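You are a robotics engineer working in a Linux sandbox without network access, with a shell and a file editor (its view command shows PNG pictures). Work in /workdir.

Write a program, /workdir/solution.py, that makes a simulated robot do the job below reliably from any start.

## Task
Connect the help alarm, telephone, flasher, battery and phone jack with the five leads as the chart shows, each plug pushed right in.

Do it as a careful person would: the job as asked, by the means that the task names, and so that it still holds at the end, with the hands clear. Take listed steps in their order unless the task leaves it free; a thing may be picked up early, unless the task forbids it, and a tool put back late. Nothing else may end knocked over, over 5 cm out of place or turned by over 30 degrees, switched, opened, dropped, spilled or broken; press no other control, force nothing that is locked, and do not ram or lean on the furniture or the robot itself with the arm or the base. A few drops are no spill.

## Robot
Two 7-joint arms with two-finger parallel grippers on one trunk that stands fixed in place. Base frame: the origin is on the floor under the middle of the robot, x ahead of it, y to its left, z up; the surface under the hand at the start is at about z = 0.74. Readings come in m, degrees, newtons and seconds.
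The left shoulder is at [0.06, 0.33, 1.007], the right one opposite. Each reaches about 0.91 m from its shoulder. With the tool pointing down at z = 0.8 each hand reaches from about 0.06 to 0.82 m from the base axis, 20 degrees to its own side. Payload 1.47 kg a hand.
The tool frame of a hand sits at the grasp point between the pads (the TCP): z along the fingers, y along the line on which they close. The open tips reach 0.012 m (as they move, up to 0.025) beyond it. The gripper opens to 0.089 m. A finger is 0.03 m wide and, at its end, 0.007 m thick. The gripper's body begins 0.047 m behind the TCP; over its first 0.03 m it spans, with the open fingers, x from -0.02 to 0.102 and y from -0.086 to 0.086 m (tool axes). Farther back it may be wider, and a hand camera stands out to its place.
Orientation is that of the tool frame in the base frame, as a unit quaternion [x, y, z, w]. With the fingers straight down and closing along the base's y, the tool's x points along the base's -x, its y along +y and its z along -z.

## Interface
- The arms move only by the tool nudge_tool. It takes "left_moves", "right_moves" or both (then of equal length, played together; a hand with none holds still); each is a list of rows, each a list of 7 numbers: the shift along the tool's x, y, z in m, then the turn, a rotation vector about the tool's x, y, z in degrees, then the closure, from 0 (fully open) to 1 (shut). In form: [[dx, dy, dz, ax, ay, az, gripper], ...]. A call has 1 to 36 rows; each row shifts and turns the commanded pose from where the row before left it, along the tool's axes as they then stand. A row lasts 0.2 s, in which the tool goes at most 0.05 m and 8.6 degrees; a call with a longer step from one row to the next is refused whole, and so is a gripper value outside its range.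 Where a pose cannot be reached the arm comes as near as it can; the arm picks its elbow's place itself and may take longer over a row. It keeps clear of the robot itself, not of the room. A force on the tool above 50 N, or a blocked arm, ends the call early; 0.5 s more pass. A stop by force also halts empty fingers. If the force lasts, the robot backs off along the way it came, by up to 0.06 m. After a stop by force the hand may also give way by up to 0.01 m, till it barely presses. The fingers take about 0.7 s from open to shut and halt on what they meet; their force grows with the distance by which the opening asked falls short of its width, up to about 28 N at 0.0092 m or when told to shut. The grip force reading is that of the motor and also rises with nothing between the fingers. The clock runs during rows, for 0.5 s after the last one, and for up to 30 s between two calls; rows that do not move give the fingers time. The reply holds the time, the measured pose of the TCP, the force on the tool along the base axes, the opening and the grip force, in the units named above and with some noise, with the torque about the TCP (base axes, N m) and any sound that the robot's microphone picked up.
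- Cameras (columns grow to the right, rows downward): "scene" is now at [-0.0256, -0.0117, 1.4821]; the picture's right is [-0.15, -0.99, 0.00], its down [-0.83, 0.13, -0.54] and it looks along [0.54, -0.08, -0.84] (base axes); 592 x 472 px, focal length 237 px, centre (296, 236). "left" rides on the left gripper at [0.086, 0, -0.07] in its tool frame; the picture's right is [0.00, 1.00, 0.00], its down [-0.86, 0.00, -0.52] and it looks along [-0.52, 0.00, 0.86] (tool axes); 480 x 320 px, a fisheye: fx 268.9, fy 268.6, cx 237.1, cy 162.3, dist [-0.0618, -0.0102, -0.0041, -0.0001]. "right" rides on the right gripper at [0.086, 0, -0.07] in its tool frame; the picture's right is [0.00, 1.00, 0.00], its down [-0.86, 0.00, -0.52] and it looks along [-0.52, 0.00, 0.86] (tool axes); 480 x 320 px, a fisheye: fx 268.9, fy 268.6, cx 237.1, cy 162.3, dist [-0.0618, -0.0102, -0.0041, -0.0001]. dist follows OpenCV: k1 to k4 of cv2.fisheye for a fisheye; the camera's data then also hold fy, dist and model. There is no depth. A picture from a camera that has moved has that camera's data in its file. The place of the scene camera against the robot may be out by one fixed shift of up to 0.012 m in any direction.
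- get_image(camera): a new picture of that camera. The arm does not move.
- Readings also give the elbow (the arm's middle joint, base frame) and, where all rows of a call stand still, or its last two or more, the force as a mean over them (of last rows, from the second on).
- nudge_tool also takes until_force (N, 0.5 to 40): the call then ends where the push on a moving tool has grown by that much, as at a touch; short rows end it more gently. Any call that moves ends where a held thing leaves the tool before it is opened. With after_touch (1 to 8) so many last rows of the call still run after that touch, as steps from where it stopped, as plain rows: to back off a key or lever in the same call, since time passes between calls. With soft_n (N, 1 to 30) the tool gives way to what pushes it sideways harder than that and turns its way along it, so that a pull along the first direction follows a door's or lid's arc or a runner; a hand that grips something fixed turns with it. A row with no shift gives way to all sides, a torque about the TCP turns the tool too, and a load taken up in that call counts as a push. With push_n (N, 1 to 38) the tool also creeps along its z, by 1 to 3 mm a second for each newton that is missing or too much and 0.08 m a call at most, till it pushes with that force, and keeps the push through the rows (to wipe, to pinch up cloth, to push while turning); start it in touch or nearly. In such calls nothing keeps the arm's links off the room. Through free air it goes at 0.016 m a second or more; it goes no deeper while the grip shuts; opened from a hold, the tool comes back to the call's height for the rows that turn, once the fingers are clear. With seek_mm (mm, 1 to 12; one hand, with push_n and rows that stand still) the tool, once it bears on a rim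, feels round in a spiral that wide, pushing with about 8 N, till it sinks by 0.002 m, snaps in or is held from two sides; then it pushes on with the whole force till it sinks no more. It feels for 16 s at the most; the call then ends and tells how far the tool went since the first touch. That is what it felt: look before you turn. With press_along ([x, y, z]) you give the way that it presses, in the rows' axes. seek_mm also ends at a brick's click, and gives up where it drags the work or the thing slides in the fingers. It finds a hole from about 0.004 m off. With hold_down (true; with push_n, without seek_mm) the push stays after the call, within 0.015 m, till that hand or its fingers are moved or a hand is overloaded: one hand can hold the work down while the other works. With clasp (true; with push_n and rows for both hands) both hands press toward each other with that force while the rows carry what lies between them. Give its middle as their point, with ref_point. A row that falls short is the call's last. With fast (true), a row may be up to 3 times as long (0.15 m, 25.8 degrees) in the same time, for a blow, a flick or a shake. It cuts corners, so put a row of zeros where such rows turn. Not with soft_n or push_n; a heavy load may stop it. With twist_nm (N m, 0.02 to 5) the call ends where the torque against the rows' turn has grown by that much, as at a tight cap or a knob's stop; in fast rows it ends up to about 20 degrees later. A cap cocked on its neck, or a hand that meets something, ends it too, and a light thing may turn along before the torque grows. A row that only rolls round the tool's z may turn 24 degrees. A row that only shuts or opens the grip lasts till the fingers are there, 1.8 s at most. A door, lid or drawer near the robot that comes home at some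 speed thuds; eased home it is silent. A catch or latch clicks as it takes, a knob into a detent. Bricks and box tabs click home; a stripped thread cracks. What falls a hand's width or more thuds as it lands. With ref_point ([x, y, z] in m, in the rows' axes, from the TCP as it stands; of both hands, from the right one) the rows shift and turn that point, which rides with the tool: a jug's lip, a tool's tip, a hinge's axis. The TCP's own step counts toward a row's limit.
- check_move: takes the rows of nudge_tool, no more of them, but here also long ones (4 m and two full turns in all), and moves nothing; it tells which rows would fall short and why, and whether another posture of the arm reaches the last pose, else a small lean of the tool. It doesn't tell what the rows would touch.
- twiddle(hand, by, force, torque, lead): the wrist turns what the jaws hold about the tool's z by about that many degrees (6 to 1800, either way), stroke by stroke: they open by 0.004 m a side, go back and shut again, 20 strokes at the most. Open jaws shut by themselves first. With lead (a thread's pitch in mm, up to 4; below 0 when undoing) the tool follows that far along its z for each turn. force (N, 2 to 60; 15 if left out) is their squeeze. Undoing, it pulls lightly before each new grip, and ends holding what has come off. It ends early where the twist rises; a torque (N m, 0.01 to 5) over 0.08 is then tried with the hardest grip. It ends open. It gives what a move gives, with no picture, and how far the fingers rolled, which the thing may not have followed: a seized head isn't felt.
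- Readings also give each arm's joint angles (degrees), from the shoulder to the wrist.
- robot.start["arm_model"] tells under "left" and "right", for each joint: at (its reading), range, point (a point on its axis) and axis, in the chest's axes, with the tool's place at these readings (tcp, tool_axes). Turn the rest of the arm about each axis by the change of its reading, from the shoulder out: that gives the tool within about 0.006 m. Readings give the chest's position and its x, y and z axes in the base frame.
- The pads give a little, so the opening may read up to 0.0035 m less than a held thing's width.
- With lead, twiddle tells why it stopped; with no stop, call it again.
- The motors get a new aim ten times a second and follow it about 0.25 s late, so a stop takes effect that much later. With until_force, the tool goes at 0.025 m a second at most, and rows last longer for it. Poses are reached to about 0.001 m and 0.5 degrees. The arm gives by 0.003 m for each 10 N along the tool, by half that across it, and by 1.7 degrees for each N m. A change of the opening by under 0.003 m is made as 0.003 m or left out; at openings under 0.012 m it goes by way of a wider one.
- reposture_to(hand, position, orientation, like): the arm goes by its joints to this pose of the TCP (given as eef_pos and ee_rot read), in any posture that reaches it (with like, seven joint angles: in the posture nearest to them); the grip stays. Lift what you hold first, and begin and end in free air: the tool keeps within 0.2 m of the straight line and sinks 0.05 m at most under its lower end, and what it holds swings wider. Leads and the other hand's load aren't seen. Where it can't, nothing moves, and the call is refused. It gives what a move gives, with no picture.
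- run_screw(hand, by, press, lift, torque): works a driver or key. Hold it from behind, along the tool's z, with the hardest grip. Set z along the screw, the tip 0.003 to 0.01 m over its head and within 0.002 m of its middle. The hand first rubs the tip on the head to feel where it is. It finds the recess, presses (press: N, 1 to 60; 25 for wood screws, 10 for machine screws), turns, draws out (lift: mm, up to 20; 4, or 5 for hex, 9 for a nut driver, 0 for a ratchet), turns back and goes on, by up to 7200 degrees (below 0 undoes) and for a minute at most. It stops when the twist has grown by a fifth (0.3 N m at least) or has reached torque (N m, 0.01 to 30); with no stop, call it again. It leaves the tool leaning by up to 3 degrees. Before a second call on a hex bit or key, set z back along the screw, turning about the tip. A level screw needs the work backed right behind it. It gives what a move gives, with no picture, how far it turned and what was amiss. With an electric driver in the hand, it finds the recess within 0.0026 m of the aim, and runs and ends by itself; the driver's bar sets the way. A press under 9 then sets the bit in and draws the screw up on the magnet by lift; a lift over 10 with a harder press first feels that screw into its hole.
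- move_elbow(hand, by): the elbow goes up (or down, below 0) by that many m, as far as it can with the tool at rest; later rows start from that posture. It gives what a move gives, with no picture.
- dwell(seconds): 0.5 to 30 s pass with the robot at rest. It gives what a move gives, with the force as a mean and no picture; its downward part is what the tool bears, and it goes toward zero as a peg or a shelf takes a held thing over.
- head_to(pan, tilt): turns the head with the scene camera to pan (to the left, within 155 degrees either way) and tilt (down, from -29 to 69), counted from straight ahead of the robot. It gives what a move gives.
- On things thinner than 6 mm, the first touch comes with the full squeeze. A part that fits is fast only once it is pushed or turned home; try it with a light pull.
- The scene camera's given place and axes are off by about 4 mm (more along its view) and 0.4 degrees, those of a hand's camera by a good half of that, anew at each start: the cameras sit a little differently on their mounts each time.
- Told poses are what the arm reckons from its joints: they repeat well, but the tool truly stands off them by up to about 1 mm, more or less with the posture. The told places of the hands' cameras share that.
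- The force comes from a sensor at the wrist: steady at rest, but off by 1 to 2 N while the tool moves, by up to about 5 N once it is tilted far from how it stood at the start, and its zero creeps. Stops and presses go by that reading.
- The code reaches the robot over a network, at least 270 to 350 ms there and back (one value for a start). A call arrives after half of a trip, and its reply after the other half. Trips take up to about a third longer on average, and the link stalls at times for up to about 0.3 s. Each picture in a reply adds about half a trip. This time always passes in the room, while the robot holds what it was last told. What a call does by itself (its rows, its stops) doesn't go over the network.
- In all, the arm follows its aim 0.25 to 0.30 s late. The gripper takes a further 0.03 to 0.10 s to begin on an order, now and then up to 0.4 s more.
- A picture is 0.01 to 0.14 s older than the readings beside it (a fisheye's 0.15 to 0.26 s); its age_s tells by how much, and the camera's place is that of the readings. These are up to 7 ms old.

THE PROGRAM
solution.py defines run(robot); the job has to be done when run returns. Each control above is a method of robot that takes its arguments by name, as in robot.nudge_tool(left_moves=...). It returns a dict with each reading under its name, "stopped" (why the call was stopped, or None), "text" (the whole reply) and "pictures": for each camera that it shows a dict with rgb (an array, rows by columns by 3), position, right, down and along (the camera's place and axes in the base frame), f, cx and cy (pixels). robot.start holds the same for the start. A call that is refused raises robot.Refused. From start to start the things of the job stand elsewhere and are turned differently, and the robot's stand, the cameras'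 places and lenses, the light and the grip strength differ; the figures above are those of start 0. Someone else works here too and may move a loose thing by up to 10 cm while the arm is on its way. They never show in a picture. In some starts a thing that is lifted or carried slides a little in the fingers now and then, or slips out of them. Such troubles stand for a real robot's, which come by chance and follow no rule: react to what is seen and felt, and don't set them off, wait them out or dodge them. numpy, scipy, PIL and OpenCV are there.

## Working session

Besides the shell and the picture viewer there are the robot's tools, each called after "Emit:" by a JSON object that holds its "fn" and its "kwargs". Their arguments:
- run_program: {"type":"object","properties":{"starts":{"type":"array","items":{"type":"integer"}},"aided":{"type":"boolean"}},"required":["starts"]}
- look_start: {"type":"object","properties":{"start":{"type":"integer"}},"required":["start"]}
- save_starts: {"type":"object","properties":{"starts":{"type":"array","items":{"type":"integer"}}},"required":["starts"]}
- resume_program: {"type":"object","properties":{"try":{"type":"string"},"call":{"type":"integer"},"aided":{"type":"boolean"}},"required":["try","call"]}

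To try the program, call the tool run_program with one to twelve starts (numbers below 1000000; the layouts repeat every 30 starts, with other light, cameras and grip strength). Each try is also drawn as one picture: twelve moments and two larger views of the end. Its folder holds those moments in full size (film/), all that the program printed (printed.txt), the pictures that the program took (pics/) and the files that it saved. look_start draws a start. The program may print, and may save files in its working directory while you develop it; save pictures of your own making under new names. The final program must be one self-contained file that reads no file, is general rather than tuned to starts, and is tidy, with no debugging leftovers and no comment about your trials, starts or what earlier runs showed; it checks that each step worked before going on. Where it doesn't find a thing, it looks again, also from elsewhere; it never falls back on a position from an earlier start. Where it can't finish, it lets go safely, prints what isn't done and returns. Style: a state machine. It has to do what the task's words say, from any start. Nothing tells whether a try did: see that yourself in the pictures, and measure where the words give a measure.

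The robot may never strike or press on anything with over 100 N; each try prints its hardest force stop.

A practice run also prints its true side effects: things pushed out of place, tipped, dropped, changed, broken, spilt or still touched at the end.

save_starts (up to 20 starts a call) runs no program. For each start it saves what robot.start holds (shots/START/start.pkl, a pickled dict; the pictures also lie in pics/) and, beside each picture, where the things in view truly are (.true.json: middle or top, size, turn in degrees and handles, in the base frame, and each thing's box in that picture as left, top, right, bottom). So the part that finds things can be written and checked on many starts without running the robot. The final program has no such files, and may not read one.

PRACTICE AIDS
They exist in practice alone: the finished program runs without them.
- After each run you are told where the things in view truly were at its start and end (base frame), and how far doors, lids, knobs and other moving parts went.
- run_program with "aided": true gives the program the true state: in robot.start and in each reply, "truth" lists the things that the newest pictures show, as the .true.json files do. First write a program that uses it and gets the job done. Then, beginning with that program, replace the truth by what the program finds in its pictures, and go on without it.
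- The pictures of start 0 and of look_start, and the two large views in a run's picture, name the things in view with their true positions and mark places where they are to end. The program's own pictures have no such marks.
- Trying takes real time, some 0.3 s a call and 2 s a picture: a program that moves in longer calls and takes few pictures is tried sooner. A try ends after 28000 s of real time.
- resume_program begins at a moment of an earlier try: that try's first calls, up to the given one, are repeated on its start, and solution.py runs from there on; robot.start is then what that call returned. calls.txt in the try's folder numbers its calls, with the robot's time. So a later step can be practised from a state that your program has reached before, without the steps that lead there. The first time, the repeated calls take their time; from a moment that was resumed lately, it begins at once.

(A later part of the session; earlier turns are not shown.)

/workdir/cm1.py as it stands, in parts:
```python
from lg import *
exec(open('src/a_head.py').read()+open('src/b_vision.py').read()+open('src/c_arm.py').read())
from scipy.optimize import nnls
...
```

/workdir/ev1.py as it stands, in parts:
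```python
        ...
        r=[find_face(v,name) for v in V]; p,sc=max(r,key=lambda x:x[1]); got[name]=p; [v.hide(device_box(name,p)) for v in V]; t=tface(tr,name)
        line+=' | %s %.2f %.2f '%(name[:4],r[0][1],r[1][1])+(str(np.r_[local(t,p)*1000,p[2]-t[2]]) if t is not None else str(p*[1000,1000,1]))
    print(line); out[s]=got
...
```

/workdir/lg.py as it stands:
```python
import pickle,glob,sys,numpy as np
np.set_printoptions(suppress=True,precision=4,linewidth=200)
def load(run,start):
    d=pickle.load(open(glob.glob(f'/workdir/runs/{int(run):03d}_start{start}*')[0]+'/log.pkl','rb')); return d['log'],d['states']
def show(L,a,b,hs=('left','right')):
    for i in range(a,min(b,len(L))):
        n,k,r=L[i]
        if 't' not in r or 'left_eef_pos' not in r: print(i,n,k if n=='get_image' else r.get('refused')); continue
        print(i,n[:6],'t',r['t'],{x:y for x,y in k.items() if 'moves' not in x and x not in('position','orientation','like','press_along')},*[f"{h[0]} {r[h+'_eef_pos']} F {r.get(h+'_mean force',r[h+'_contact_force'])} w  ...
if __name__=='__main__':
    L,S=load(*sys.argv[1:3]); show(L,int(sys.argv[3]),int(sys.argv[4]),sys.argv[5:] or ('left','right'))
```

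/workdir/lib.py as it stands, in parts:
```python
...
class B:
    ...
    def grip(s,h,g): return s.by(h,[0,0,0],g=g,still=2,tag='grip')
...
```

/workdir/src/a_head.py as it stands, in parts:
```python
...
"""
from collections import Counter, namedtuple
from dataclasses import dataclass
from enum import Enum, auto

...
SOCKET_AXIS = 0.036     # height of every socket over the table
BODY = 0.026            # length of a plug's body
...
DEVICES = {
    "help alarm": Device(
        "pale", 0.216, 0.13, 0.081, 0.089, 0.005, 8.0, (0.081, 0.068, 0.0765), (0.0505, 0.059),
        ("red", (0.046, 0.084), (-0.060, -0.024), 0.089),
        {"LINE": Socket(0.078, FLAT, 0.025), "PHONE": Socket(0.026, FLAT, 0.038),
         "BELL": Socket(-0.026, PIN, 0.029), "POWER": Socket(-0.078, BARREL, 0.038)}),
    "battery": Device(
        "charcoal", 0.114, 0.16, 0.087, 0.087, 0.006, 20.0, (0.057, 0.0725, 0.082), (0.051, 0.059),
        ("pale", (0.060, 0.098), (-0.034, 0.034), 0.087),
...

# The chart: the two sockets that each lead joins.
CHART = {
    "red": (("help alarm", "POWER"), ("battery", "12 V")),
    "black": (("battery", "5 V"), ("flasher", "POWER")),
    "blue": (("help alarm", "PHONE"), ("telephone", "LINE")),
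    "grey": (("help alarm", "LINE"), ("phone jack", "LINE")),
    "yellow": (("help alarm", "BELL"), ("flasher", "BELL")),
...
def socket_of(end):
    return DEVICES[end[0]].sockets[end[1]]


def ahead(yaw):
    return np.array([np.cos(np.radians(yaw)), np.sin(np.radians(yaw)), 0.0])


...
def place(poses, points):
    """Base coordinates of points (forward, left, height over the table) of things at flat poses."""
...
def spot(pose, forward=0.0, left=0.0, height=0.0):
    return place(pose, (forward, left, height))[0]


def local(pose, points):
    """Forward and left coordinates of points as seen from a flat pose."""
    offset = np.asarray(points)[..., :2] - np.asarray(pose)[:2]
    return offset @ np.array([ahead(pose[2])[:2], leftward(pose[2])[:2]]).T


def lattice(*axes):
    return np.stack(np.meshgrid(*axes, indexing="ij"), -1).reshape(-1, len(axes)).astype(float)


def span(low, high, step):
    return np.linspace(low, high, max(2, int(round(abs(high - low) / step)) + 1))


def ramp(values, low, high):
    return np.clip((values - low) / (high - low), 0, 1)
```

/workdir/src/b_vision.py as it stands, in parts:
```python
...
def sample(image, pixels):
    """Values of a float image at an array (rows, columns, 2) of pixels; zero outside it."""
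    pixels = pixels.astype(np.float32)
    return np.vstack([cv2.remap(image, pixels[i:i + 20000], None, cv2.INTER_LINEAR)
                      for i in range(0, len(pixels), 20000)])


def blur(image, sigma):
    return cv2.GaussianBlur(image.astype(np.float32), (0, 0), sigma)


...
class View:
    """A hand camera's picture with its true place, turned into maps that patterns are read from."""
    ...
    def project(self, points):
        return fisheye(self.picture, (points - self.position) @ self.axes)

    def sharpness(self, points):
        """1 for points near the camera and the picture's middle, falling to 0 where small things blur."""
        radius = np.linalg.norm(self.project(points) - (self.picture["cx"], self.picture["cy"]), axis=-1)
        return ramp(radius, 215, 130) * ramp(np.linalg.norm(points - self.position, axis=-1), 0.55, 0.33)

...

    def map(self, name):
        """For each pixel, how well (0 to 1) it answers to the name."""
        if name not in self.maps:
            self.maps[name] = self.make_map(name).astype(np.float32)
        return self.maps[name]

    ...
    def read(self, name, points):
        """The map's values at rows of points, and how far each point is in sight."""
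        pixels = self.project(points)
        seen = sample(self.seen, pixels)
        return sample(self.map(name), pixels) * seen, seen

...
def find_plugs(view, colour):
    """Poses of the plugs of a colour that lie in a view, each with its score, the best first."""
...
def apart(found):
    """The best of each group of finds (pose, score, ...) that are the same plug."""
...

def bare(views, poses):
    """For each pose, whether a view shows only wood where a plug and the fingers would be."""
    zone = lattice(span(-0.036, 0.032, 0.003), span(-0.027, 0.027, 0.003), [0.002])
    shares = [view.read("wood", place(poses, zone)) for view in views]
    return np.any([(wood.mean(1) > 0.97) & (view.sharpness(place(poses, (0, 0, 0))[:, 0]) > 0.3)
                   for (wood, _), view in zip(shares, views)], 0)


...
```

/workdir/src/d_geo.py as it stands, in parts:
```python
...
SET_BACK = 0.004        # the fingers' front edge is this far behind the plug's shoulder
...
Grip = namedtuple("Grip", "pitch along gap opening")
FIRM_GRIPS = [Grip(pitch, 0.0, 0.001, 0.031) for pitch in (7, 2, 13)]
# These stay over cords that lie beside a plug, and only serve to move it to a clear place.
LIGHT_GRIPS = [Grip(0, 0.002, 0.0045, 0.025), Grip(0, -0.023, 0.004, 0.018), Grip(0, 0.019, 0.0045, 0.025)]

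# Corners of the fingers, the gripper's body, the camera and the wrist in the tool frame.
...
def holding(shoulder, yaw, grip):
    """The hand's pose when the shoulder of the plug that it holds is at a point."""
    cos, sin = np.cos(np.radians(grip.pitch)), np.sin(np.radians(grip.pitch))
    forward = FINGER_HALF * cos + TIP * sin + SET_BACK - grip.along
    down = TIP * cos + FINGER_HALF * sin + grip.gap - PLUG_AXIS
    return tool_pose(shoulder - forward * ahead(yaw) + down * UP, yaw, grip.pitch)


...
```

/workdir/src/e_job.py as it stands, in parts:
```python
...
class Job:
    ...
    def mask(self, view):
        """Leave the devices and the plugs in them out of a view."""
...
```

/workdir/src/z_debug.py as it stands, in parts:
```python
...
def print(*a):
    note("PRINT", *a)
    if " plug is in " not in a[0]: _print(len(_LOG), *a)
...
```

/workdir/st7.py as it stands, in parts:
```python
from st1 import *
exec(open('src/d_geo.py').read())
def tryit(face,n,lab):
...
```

```bash
cd /workdir && cat > st8.py <<'E'
import pickle,numpy as np,itertools,cv2
exec(open('src/a_head.py').read())
F=pickle.load(open('faces009.pkl','rb')); TT=pickle.load(open('tt.pkl','rb'))
def loop(f,c,L=0.40):
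    a,b=[np.array([spot(f[e[0]],d,socket_of(e).side)[:2] for d in (-.036,-1.036)]) for e in CHART[c]]
    t=np.linspace(0,1,60)[:,None]
    for k in np.arange(.02,.4,.003):
        P=(1-t)**3*a[0]+3*t*(1-t)**2*(a[0]+k*(a[1]-a[0]))+3*t*t*(1-t)*(b[0]+k*(b[1]-b[0]))+t**3*b[0]
        if np.linalg.norm(np.diff(P,axis=0),axis=1).sum()>L: return P
ims=[];H={}
for s,f in F.items():
    im=np.full((330,660,3),255,np.uint8); px=lambda p:(int(330-p[1]*650),int((0.72-p[0])*650))
    COL=dict(red=(0,0,255),black=(0,0,0),blue=(255,0,0),grey=(150,150,150),yellow=(0,200,220))
    PL={c:[np.array([*t['centre'][:2],(t['yaw']+90+90)%180-90]) for t in TT[s%30][c+' plug']][:2] for c in CHART}
    for c in CHART:
        P=loop(f,c); cv2.polylines(im,[np.array([px(p) for p in P])],False,COL[c],1)
        for p in PL[c]: cv2.line(im,px(spot(p,.02)),px(spot(p,-.015)),COL[c],7); cv2.line(im,px(spot(p)),px(spot(p,-.1)),COL[c],2)
        for d in CHART:
            if d!=c: H[s,c,d]=sum(((np.abs(local(p,P)-(0.008,0))<(0.032,0.03)).all(1)).any() for p in PL[d])
    for n,p in f.items(): cv2.line(im,px(spot(p,0,DEVICES[n].width/2)),px(spot(p,0,-DEVICES[n].width/2)),(0,128,0),2)
    ims.append(cv2.resize(im,None,fx=.75,fy=.75,interpolation=cv2.INTER_AREA))
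cv2.imwrite('v/a.png',np.vstack([np.hstack(ims[i:i+3]) for i in range(0,12,3)]))
for c in CHART: print(c,'covers',{d:sum(H[s,c,d] for s in F) for d in CHART if d!=c})
R={o:[sum(H[s,o[i],o[j]] for i in range(5) for j in range(i+1,5)) for s in F] for o in itertools.permutations(CHART)}
for o in sorted(R,key=lambda o:sum(R[o]))[:3]+[tuple(CHART)]: print(o,sum(R[o]),R[o])
print('dynamic',np.min(list(R.values()),0))
E
python3 st8.py
```

```text
red covers {'black': np.int64(12), 'blue': np.int64(0), 'grey': np.int64(0), 'yellow': np.int64(3)}
black covers {'red': np.int64(0), 'blue': np.int64(0), 'grey': np.int64(0), 'yellow': np.int64(15)}
blue covers {'red': np.int64(12), 'black': np.int64(0), 'grey': np.int64(7), 'yellow': np.int64(0)}
grey covers {'red': np.int64(2), 'black': np.int64(0), 'blue': np.int64(15), 'yellow': np.int64(0)}
yellow covers {'red': np.int64(10), 'black': np.int64(11), 'blue': np.int64(0), 'grey': np.int64(0)}
('black', 'red', 'blue', 'grey', 'yellow') 25 [np.int64(2), np.int64(3), np.int64(2), np.int64(3), np.int64(2), np.int64(2), np.int64(3), np.int64(3), np.int64(2), np.int64(2), np.int64(0), np.int64(1)]
('black', 'red', 'blue', 'yellow', 'grey') 25 [np.int64(2), np.int64(3), np.int64(2), np.int64(3), np.int64(2), np.int64(2), np.int64(3), np.int64(3), np.int64(2), np.int64(2), np.int64(0), np.int64(1)]
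('black', 'red', 'yellow', 'blue', 'grey') 25 [np.int64(2), np.int64(3), np.int64(2), np.int64(3), np.int64(2), np.int64(2), np.int64(3), np.int64(3), np.int64(2), np.int64(2), np.int64(0), np.int64(1)]
('red', 'black', 'blue', 'grey', 'yellow') 37 [np.int64(3), np.int64(3), np.int64(4), np.int64(4), np.int64(2), np.int64(3), np.int64(4), np.int64(4), np.int64(3), np.int64(4), np.int64(1), np.int64(2)]
dynamic [2 2 2 2 0 2 2 2 2 2 0 1]
```

View /workdir/v/a.png

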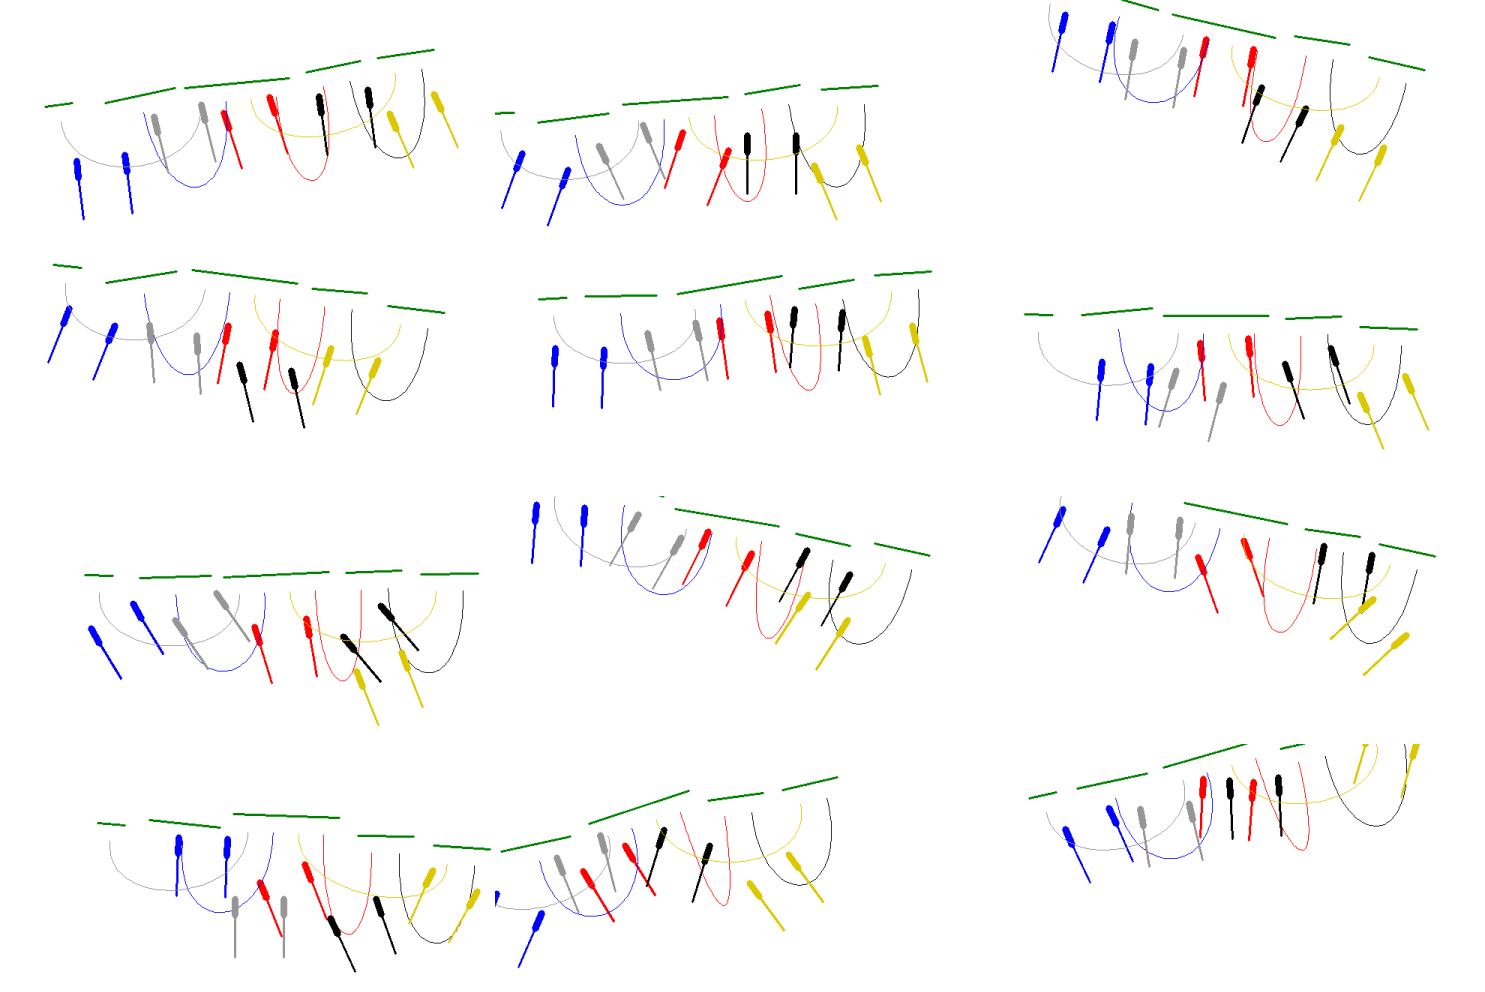

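```bash
cd /workdir && cp -r src /tmp/src_011 && python3 - <<'E'
p='src/a_head.py'; s=open(p).read()
s=s.replace('''# The chart: the two sockets that each lead joins.
CHART = {
    "red": (("help alarm", "POWER"), ("battery", "12 V")),
    "black": (("battery", "5 V"), ("flasher", "POWER")),
''','''# The chart: the two sockets that each lead joins. In this order the cords that are in place
# hang least over the plugs that still lie on the table.
CHART = {
    "black": (("battery", "5 V"), ("flasher", "POWER")),
    "red": (("help alarm", "POWER"), ("battery", "12 V")),
''')
s=s.replace('"charcoal", 0.114, 0.16, 0.087, 0.087, 0.006, 20.0,','"charcoal", 0.114, 0.16, 0.087, 0.087, 0.006, 27.0,')
s=s.replace('''def ahead(yaw):''','''def friction_at(end):
    """The push on a socket that its device takes; away from the middle it turns before it slides."""
    device = DEVICES[end[0]]
    return device.friction * (1 - 1.15 * abs(socket_of(end).side) / device.width)


def ahead(yaw):''')
s=s.replace("from collections import Counter, namedtuple\n","from collections import Counter, namedtuple\nfrom copy import copy\n")
open(p,'w').write(s)

p='src/b_vision.py'; s=open(p).read()
s=s.replace('''    def map(self, name):''','''    def without(self, colours):
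        """The same view with the cords of some colours painted over by what lies beside them."""
        cords = blur(np.max([self.map(colour) for colour in colours], 0) > 0.4, 1.0) > 0.15
        painted = copy(self)
        beside = blur(self.tone * ~cords[..., None], 2.2) / (blur(~cords, 2.2) + 1e-3)[..., None]
        painted.tone, painted.maps = np.where(cords[..., None], beside, self.tone), {"not wood": self.map("not wood")}
        return painted

    def map(self, name):''')
i=s.index('def bare(views')
s=s[:i]+'''def spot_plugs(view, colour, hanging):
    """Like find_plugs, but also finds those over which the cords of other leads hang."""
    found = find_plugs(view, colour)
    if hanging:
        found += [(pose, 0.92 * score) for pose, score in find_plugs(view.without(hanging), colour)]
    return apart(found)


def along_cord(view, colour, plug, back):
    """The pose at which a plug would lie if its cord ran straight from a place so far behind it."""
    bends = lattice(span(-0.3, 0.3, 0.03), span(-24, 24, 2), span(-400, 400, 200))
    run = span(0, 0.064, 0.002)
    turns = bends[:, :1] + bends[:, 1:2] * run + bends[:, 2:] * run * run / 2
    curves = np.stack([-0.021 - 0.002 * np.cos(turns).cumsum(1), 0.002 * np.sin(turns).cumsum(1), 0.004 + 0 * turns], -1)
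    points = place(plug, curves.reshape(-1, 3)).reshape(curves.shape)
    values = view.read(f"{colour} tint", points)[0] + 0.3 * view.read("not wood", points)[0]
    cord = points[(values.mean(1) - 0.02 * np.abs(turns).mean(1)).argmax()]
    middle = int((back - 0.023) / 0.002)
    way = cord[middle - 6] - cord[middle + 6]
    yaw = np.degrees(np.arctan2(way[1], way[0]))
    return np.array([*(cord[middle] + back * ahead(yaw))[:2], yaw])


def bareness(views, poses):
    """For each pose, the share of plain wood where a plug and the fingers would be, in the best view."""
    zone = lattice(span(-0.050, 0.034, 0.003), span(-0.030, 0.030, 0.003), [0.002, 0.028])
    return np.max([view.read("wood", place(poses, zone))[0].mean(1)
                   * ramp(view.sharpness(place(poses, (0, 0, 0))[:, 0]), 0.1, 0.4) for view in views], 0)


def clutter(view, plug, grip, hanging):
    """How much lies under the fingers of a grip, and how much of other leads' cords hangs in their way."""
    front = BODY / 2 - SET_BACK + grip.along
    outer = grip.opening / 2 + 0.008
    sides = span(0.0105 if front > -BODY / 2 else 0.0055, outer, 0.001)
    under = lattice(span(front - 0.031, front + 0.001, 0.001), np.r_[-sides, sides], [0.003])
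    over = lattice(span(front - 0.031, front + 0.003, 0.001), span(-outer, outer, 0.001), [0.008, 0.020, 0.032])
    return float((view.read("not wood", place(plug[None], under))[0] > 0.6).mean()
                 + sum((view.read(colour, place(plug[None], over))[0] > 0.6).mean() for colour in hanging))
'''
open(p,'w').write(s)

p='src/d_geo.py'; s=open(p).read()
s=s.replace('''# These stay over cords that lie beside a plug, and only serve to move it to a clear place.
LIGHT_GRIPS = [Grip(0, 0.002, 0.0045, 0.025), Grip(0, -0.023, 0.004, 0.018), Grip(0, 0.019, 0.0045, 0.025)]
''','''# These only serve to draw a plug out from among cords: by its boot, body or nose, or by its cord.
LIGHT_GRIPS = [Grip(0, -0.023, 0.0035, 0.018), Grip(0, 0.002, 0.0048, 0.025), Grip(0, 0.019, 0.0048, 0.025)]
CORD_GRIPS = [Grip(0, -0.040, 0.0008, 0.016), Grip(0, -0.058, 0.0008, 0.016)]
''')
open(p,'w').write(s)
E
cat > off.py <<'E'
from lg import *
import cv2,time
def note(*a): pass
for f in ('a_head','b_vision','c_arm','d_geo','e_job'): exec(open(f'/workdir/src/{f}.py').read())
def state_at(S,i): return [x for x in S if x[1]<=i][-1]
def view_at(L,S,i,mask=True):
    n,k,r=L[i]; h=k['camera']; j=i
    while 'left_eef_pos' not in L[j][2]: j-=1
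    q=L[j][2]; sn=([x for x in S if x[1]>i] or S[-1:])[0][2]
    v=View(r['pictures'][h],np.array(q[h+'_eef_pos']),sn['mounts'][h],q[h+'_width'])
    if mask:
        J=Job.__new__(Job); J.faces=sn['faces']; J.home=state_at(S,i)[2]['home']; J.mask(v)
    return v
def loose(L,i,colour):
    return [np.array([*t['centre'][:2],t['yaw']+90]) for t in L[i][2].get('truth',[]) if t['name']==colour+' plug' and t['centre'][2]<0.76]
def hanging_at(S,i,colour): return [c for c in CHART if c!=colour and set(CHART[c])&state_at(S,i)[2]['home']]
def images(L,S,state): return [i for i,x in enumerate(L) if x[0]=='get_image' and state_at(S,i)[0]==state]
E
cat > ev3.py <<'E'
from off import *
ims=[]
for run,s in [a.split(':') for a in sys.argv[1:]]:
    L,S=load(run,s)
    for i in images(L,S,'hover'):
        t=state_at(S,i)[2]['task']; c=t['colour']; v=view_at(L,S,i); H=hanging_at(S,i,c)
        near=lambda F:[f for f in F if np.linalg.norm(f[0][:2]-t['plug'][:2])<.025][:1]
        a,b=near(find_plugs(v,c)),near(spot_plugs(v,c,H))
        if not b: print(s,i,c,'NONE'); continue
        p=b[0][0]; holds=[(p,g) for g in FIRM_GRIPS[:1]+LIGHT_GRIPS]+[(along_cord(v,c,p,0.006-g.along),g) for g in CORD_GRIPS]
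        cl=[clutter(v,q,g,H) for q,g in holds]
        print(s,i,c,'%.2f %.2f'%(a[0][1] if a else 0,b[0][1]),np.round(cl,3))
        if cl[0]>0.005:
            im=cv2.cvtColor(v.picture['rgb'],cv2.COLOR_RGB2BGR).copy()
            for (q,g),col in zip([holds[0]]+holds[-2:],[(0,255,0),(255,255,0),(255,0,255)]):
                f=BODY/2-SET_BACK+g.along
                for sd in(-1,1): cv2.polylines(im,[v.project(place(q,[(f,sd*g.opening/2,.003),(f,sd*(g.opening/2+.007),.003),(f-.03,sd*(g.opening/2+.007),.003),(f-.03,sd*g.opening/2,.003)])).round().astype(np.int32)],True,col,1)
            im=im[:240,120:360][::-1,::-1].copy(); cv2.putText(im,f'{s}:{i} {cl[0]:.3f}',(3,14),0,.5,(0,255,255),1); ims.append(im)
while len(ims)%6: ims.append(ims[0]*0)
cv2.imwrite('v/a.png',np.vstack([np.hstack(ims[i:i+6]) for i in range(0,len(ims),6)]))
E
python3 ev3.py 11:0 11:31 11:34
```

```text
0 12 red 1.00 1.00 [0.    0.005 0.    0.    0.    0.   ]
0 46 red 1.00 1.00 [0.    0.003 0.    0.    0.    0.   ]
0 87 black 0.99 0.99 [0.    0.145 0.    0.    0.274 0.274]
0 118 black 0.98 0.98 [0.037 0.028 0.037 0.187 0.    0.   ]
0 139 black 0.99 0.99 [0.246 0.035 0.271 0.286 0.    0.   ]
0 144 black 0.97 0.97 [0.273 0.035 0.292 0.2   0.    0.   ]
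0 165 black 0.99 0.99 [0.   0.01 0.   0.   0.   0.  ]
0 199 blue 1.00 1.00 [0.007 0.044 0.008 0.003 0.007 0.004]
0 231 blue 1.00 1.00 [0.007 0.058 0.007 0.008 0.019 0.009]
0 266 grey 1.00 1.00 [0.004 0.05  0.005 0.    0.    0.   ]
0 302 grey 0.34 0.34 [0.013 0.013 0.017 0.017 0.    0.   ]
0 323 grey 0.25 0.92 [0.133 0.177 0.164 0.294 0.15  0.159]
31 12 red 1.00 1.00 [0.    0.006 0.    0.    0.    0.   ]
31 46 red 0.99 0.99 [0. 0. 0. 0. 0. 0.]
31 80 red 1.00 1.00 [0.    0.006 0.    0.    0.    0.   ]
31 121 black 0.97 0.97 [0.275 0.025 0.239 0.356 0.001 0.   ]
31 126 black 0.96 0.96 [0.245 0.026 0.177 0.109 0.001 0.   ]
31 146 black 1.00 1.00 [0.    0.005 0.    0.    0.001 0.155]
31 177 black 1.00 1.00 [0.    0.008 0.    0.    0.    0.   ]
31 209 blue 1.00 1.00 [0.011 0.059 0.011 0.003 0.016 0.007]
31 230 blue 1.00 1.00 [0.014 0.184 0.016 0.006 0.149 0.043]
34 13 red 1.00 1.00 [0.    0.003 0.    0.    0.    0.   ]
34 45 red 1.00 1.00 [0.    0.003 0.    0.    0.    0.026]
34 84 red 1.00 1.00 [0.    0.003 0.    0.    0.    0.   ]
34 145 black 1.00 1.00 [0.05  0.274 0.007 0.    0.269 0.023]
34 150 black 0.99 0.99 [0.021 0.258 0.    0.    0.286 0.028]
34 171 black 0.95 0.95 [0.    0.063 0.    0.    0.243 0.433]
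34 210 black 1.00 1.00 [0.    0.005 0.    0.    0.    0.   ]
34 244 black 0.89 0.89 [0.331 0.176 0.321 0.065 0.122 0.191]
34 250 black 0.89 0.89 [0.351 0.18  0.338 0.084 0.121 0.193]
```

View /workdir/v/a.png

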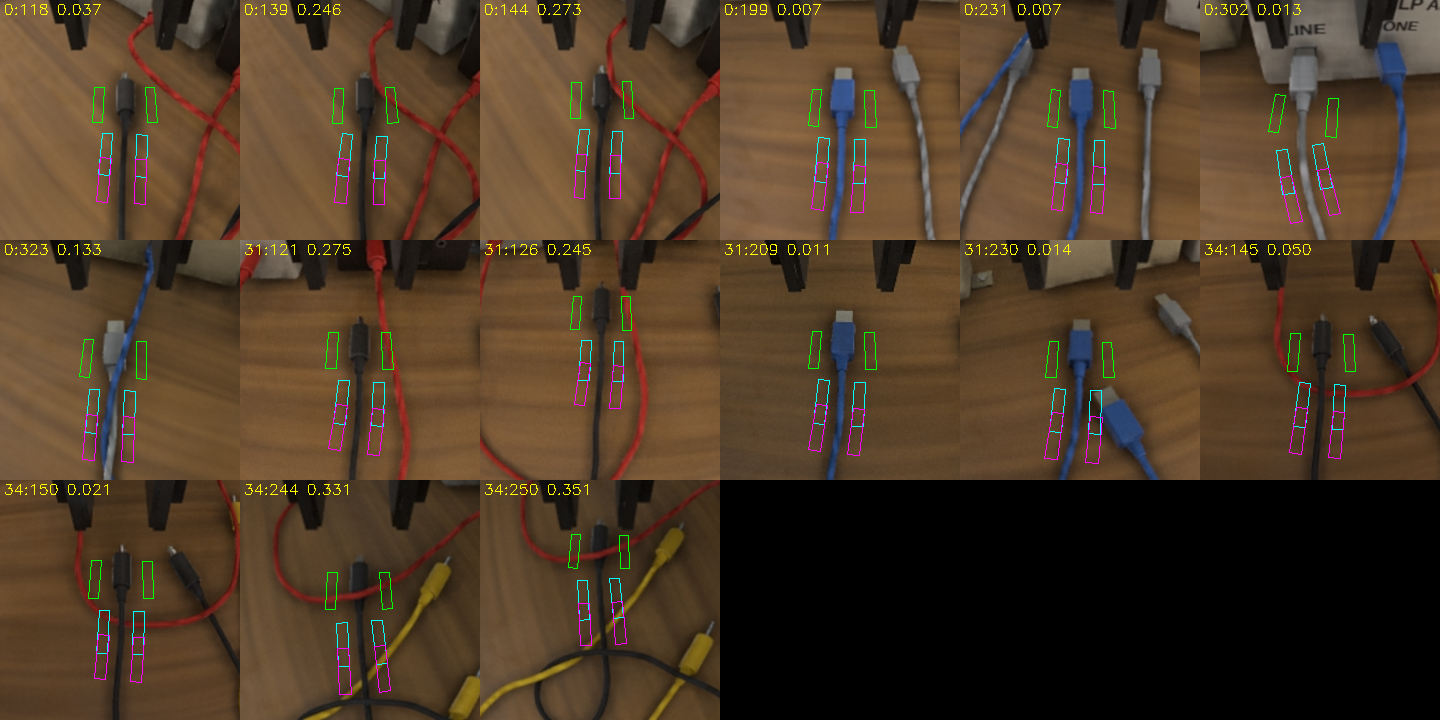

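```bash
cd /workdir && sed -i 's/Grip(0, -0.023, 0.0035, 0.018)/Grip(0, -0.025, 0.0035, 0.018)/' src/d_geo.py && cat > ev4.py <<'E'
from off import *
ims=[]
for run,s in [a.split(':') for a in sys.argv[1:]]:
    L,S=load(run,s); P=images(L,S,'pick')
    for i in images(L,S,'align'):
        j=max(p for p in P if p<i)
        if any(j<a<i for a in images(L,S,'align')): continue
        c=state_at(S,i)[2]['task']['colour']; col=[]
        for k in (j,i):
            p=list(L[k][2]['pictures'].values())[0]; im=cv2.cvtColor(p['rgb'],cv2.COLOR_RGB2BGR)[150:290,205:270]
            im=np.clip(im.astype(float)*1.6,0,255).astype(np.uint8)
            col.append(cv2.resize(im,None,fx=2,fy=2,interpolation=cv2.INTER_CUBIC))
        im=np.hstack(col); cv2.putText(im,f'{s}:{i}',(3,14),0,.5,(0,255,255),1); ims.append(im)
while len(ims)%6: ims.append(ims[0]*0)
cv2.imwrite('v/a.png',np.vstack([np.hstack(ims[i:i+6]) for i in range(0,len(ims),6)]))
E
python3 ev4.py 11:0 11:31 11:34
```

```text
(no output)
```

View /workdir/v/a.png

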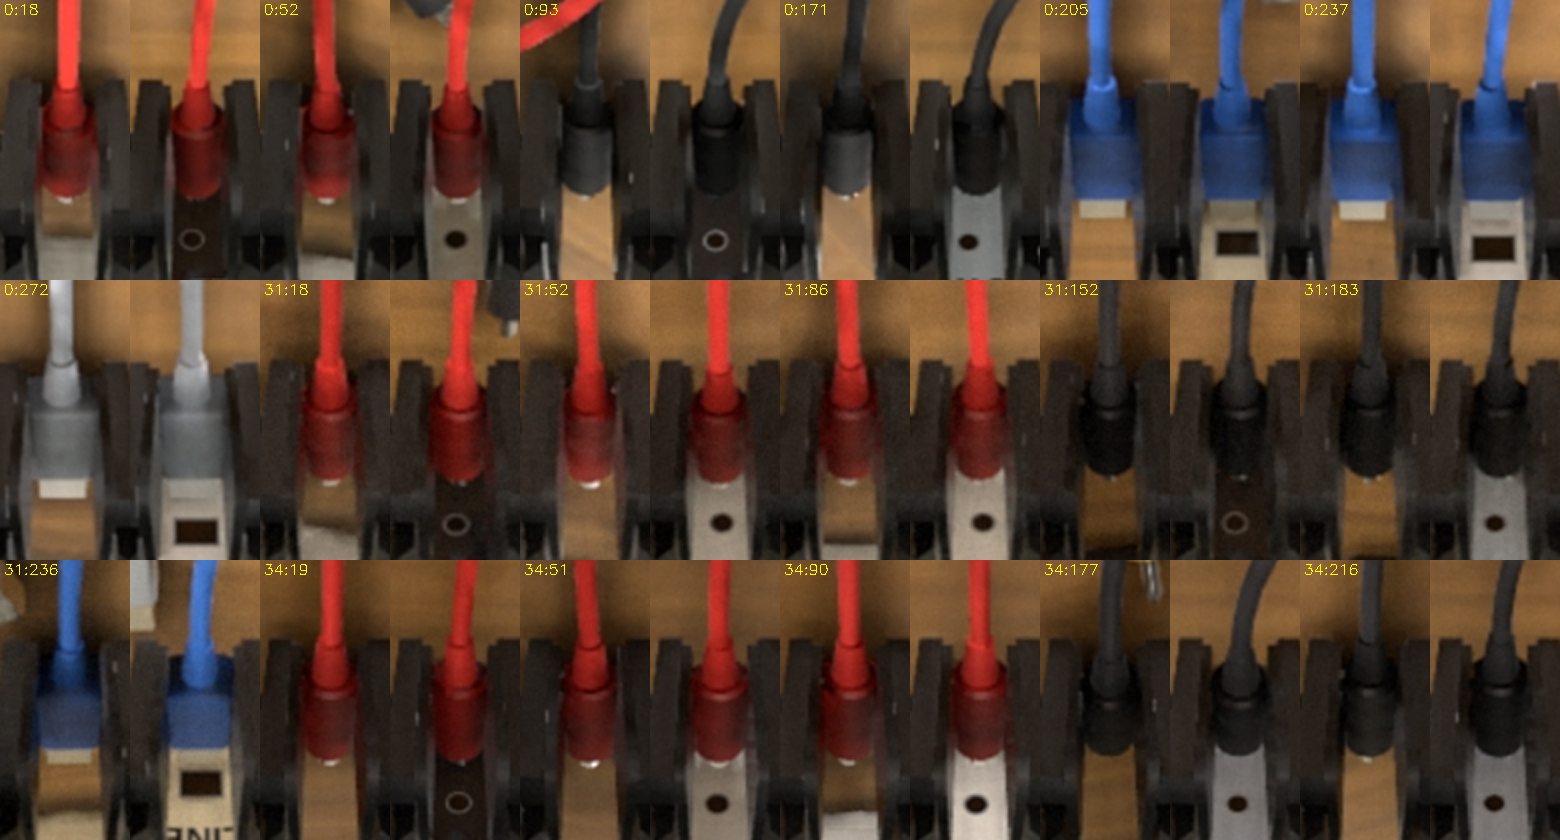

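```bash
cd /workdir && cat >> src/b_vision.py <<'E'


def held_profile(view, plug):
    """How sharply the picture changes along a held plug, given by points on its axis and beside it."""
    light = sample(np.log(blur(view.picture["rgb"], 0.7) + 10), view.project(plug))
    return np.tanh(np.linalg.norm(np.gradient(light, axis=0), axis=2) / 0.08)


def slide(before, after):
    """By how many steps the second of two profiles is shifted, and how much better it fits so."""
    reach = 16
    shifts = np.arange(-reach, reach + 1)
    fits = np.array([np.corrcoef(before[reach:-reach].ravel(), np.roll(after, -shift, 0)[reach:-reach].ravel())[0, 1]
                     for shift in shifts])
    return shifts[fits.argmax()], fits.max() - fits[reach]


def filled(views, face, socket):
    """From 0 to 1: how plainly a plug's boot and cord stick out of a socket; 1 if no view shows the place."""
    points = place(face[None], lattice(span(-0.046, -0.036, 0.002), socket.side + span(-0.008, 0.008, 0.001), [SOCKET_AXIS]))
    reads = [view.read("not wood", points) for view in views if view.sharpness(points).min() > 0.3]
    return max((values.reshape(6, -1).max(1).mean() for values, seen in reads if seen.min() > 0.9), default=1.0)
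E
cat > ev5.py <<'E'
from off import *
def axis_points(q,h,grip):
    ref=holding(np.zeros(3),0,grip); pts=lattice(span(-0.048,0.020,0.0005),span(-0.006,0.006,0.001),[0]).reshape(-1,13,3)
    loc=(pts-ref.position)@ref.axes
    return np.array(q[h+'_eef_pos'])+loc@Rotation.from_quat(q[h+'_ee_rot']).as_matrix().T
for run,s in [a.split(':') for a in sys.argv[1:]]:
    L,S=load(run,s); P=images(L,S,'pick'); out=[]
    for i in images(L,S,'align'):
        j=max(p for p in P if p<i); t=state_at(S,i)[2]['task']; g=Grip(*t['grip'])
        pr=[held_profile(view_at(L,S,k,False),axis_points(L[k-1][2],t['arm'],g)) for k in (j,i)]
        out.append('%s %d/%.2f fake %d/%.2f'%(t['colour'][:3],*slide(*pr),*slide(pr[0],np.roll(pr[1],-4,0))))
    print(s,' | '.join(out))
    for n,i,sn in S:
        if n=='choose' and state_at(S,i-1)[0]=='survey':
            I=[k for k in images(L,S,'survey') if state_at(S,k)[1]==state_at(S,i-1)[1]]; V=[view_at(L,S,k,False) for k in I]
            r={e:filled(V,sn['faces'][e[0]],socket_of(e)) for c in CHART for e in CHART[c]}
            print('  ',i,'home',np.round([r[e] for e in r if e in sn['home']],2),'open',np.round([r[e] for e in r if e not in sn['home']],2))
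E
python3 ev5.py 11:0 11:31 11:34
```

```text
0 red 1/0.02 fake -3/0.08 | red 0/0.00 fake -4/0.27 | bla 0/0.00 fake -4/0.25 | bla -1/0.00 fake -5/0.28 | bla -1/0.01 fake -5/0.34 | blu 0/0.00 fake -4/0.26 | blu 0/0.00 fake -4/0.35 | blu 0/0.00 fake -4/0.31 | gre 0/0.00 fake -4/0.35 | gre 0/0.00 fake -4/0.36
   9 home [] open [0.   0.   0.   0.   0.   0.   0.16 0.   0.   0.  ]
   42 home [1.] open [0.13 0.03 0.06 0.01 0.05 0.   0.07 0.   0.01]
   83 home [1. 1.] open [0.12 0.01 0.01 0.05 0.   0.05 0.   0.  ]
   115 home [1. 1. 1.] open [0.   0.02 0.02 0.   0.06 0.   0.  ]
   136 home [1. 1. 1.] open [0.01 0.01 0.01 0.   0.08 0.   0.  ]
   162 home [1. 1. 1.] open [0.01 0.   0.03 0.   0.04 0.   0.  ]
   196 home [1.   0.97 1.   1.  ] open [0.   0.03 0.   0.07 0.   0.  ]
   227 home [1.   0.83 1.   1.   1.  ] open [0.01 0.   0.05 0.   0.  ]
   263 home [1. 1. 1. 1. 1. 1.] open [0.   0.04 0.   0.01]
   299 home [1.   0.95 1.   1.   1.   1.  ] open [1.   0.08 0.14 0.  ]
   319 home [1. 1. 1. 1. 1. 1.] open [1.  0.3 0.4 0.4]
31 red 0/0.00 fake -4/0.16 | red 1/0.00 fake -3/0.22 | red 0/0.00 fake -4/0.31 | bla 0/0.00 fake -4/0.20 | bla 0/0.00 fake -4/0.18 | blu 0/0.00 fake -4/0.23
   9 home [] open [0.   0.   0.03 0.   0.   0.   0.36 0.   0.   0.  ]
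   42 home [1.] open [0.01 0.01 0.01 0.   0.01 0.   0.05 0.02 0.02]
   77 home [1.] open [0.02 0.   0.   0.   0.01 0.   0.03 0.01 0.02]
   118 home [1. 1.] open [0.   0.03 0.   0.   0.   0.08 0.02 0.  ]
   143 home [1. 1.] open [0.   0.   0.   0.   0.   0.07 0.05 0.  ]
   174 home [1. 1. 1.] open [0.   0.   0.02 0.   0.07 0.03 0.02]
   206 home [1.   0.98 1.   1.  ] open [0.   0.   0.   0.08 0.04 0.01]
   226 home [1. 1. 1. 1.] open [0.   0.01 0.   0.11 0.03 0.02]
34 red 0/0.00 fake -4/0.24 | red 0/0.00 fake -4/0.32 | red 0/0.00 fake -4/0.33 | bla 0/0.00 fake -4/0.28 | bla 0/0.00 fake -4/0.30 | bla 0/0.00 fake -4/0.30
   9 home [] open [0.   0.   0.   0.   0.34 0.06 0.36 0.07 0.4  0.03]
   41 home [1.] open [0.   0.03 0.   0.08 0.   0.08 0.   0.17 0.01]
   81 home [1.] open [0.   0.01 0.   0.14 0.   0.1  0.01 0.12 0.03]
   141 home [1.] open [0.2  0.67 1.   0.   0.05 0.51 0.   0.14 0.58]
   168 home [1.] open [0.03 0.07 1.   0.94 0.85 0.92 1.   0.93 0.04]
   207 home [1.] open [0.   0.01 1.   0.   0.01 0.   0.02 0.1  0.03]
   240 home [1. 1.] open [0.   1.   0.   0.   0.01 0.01 0.07 0.06]
```

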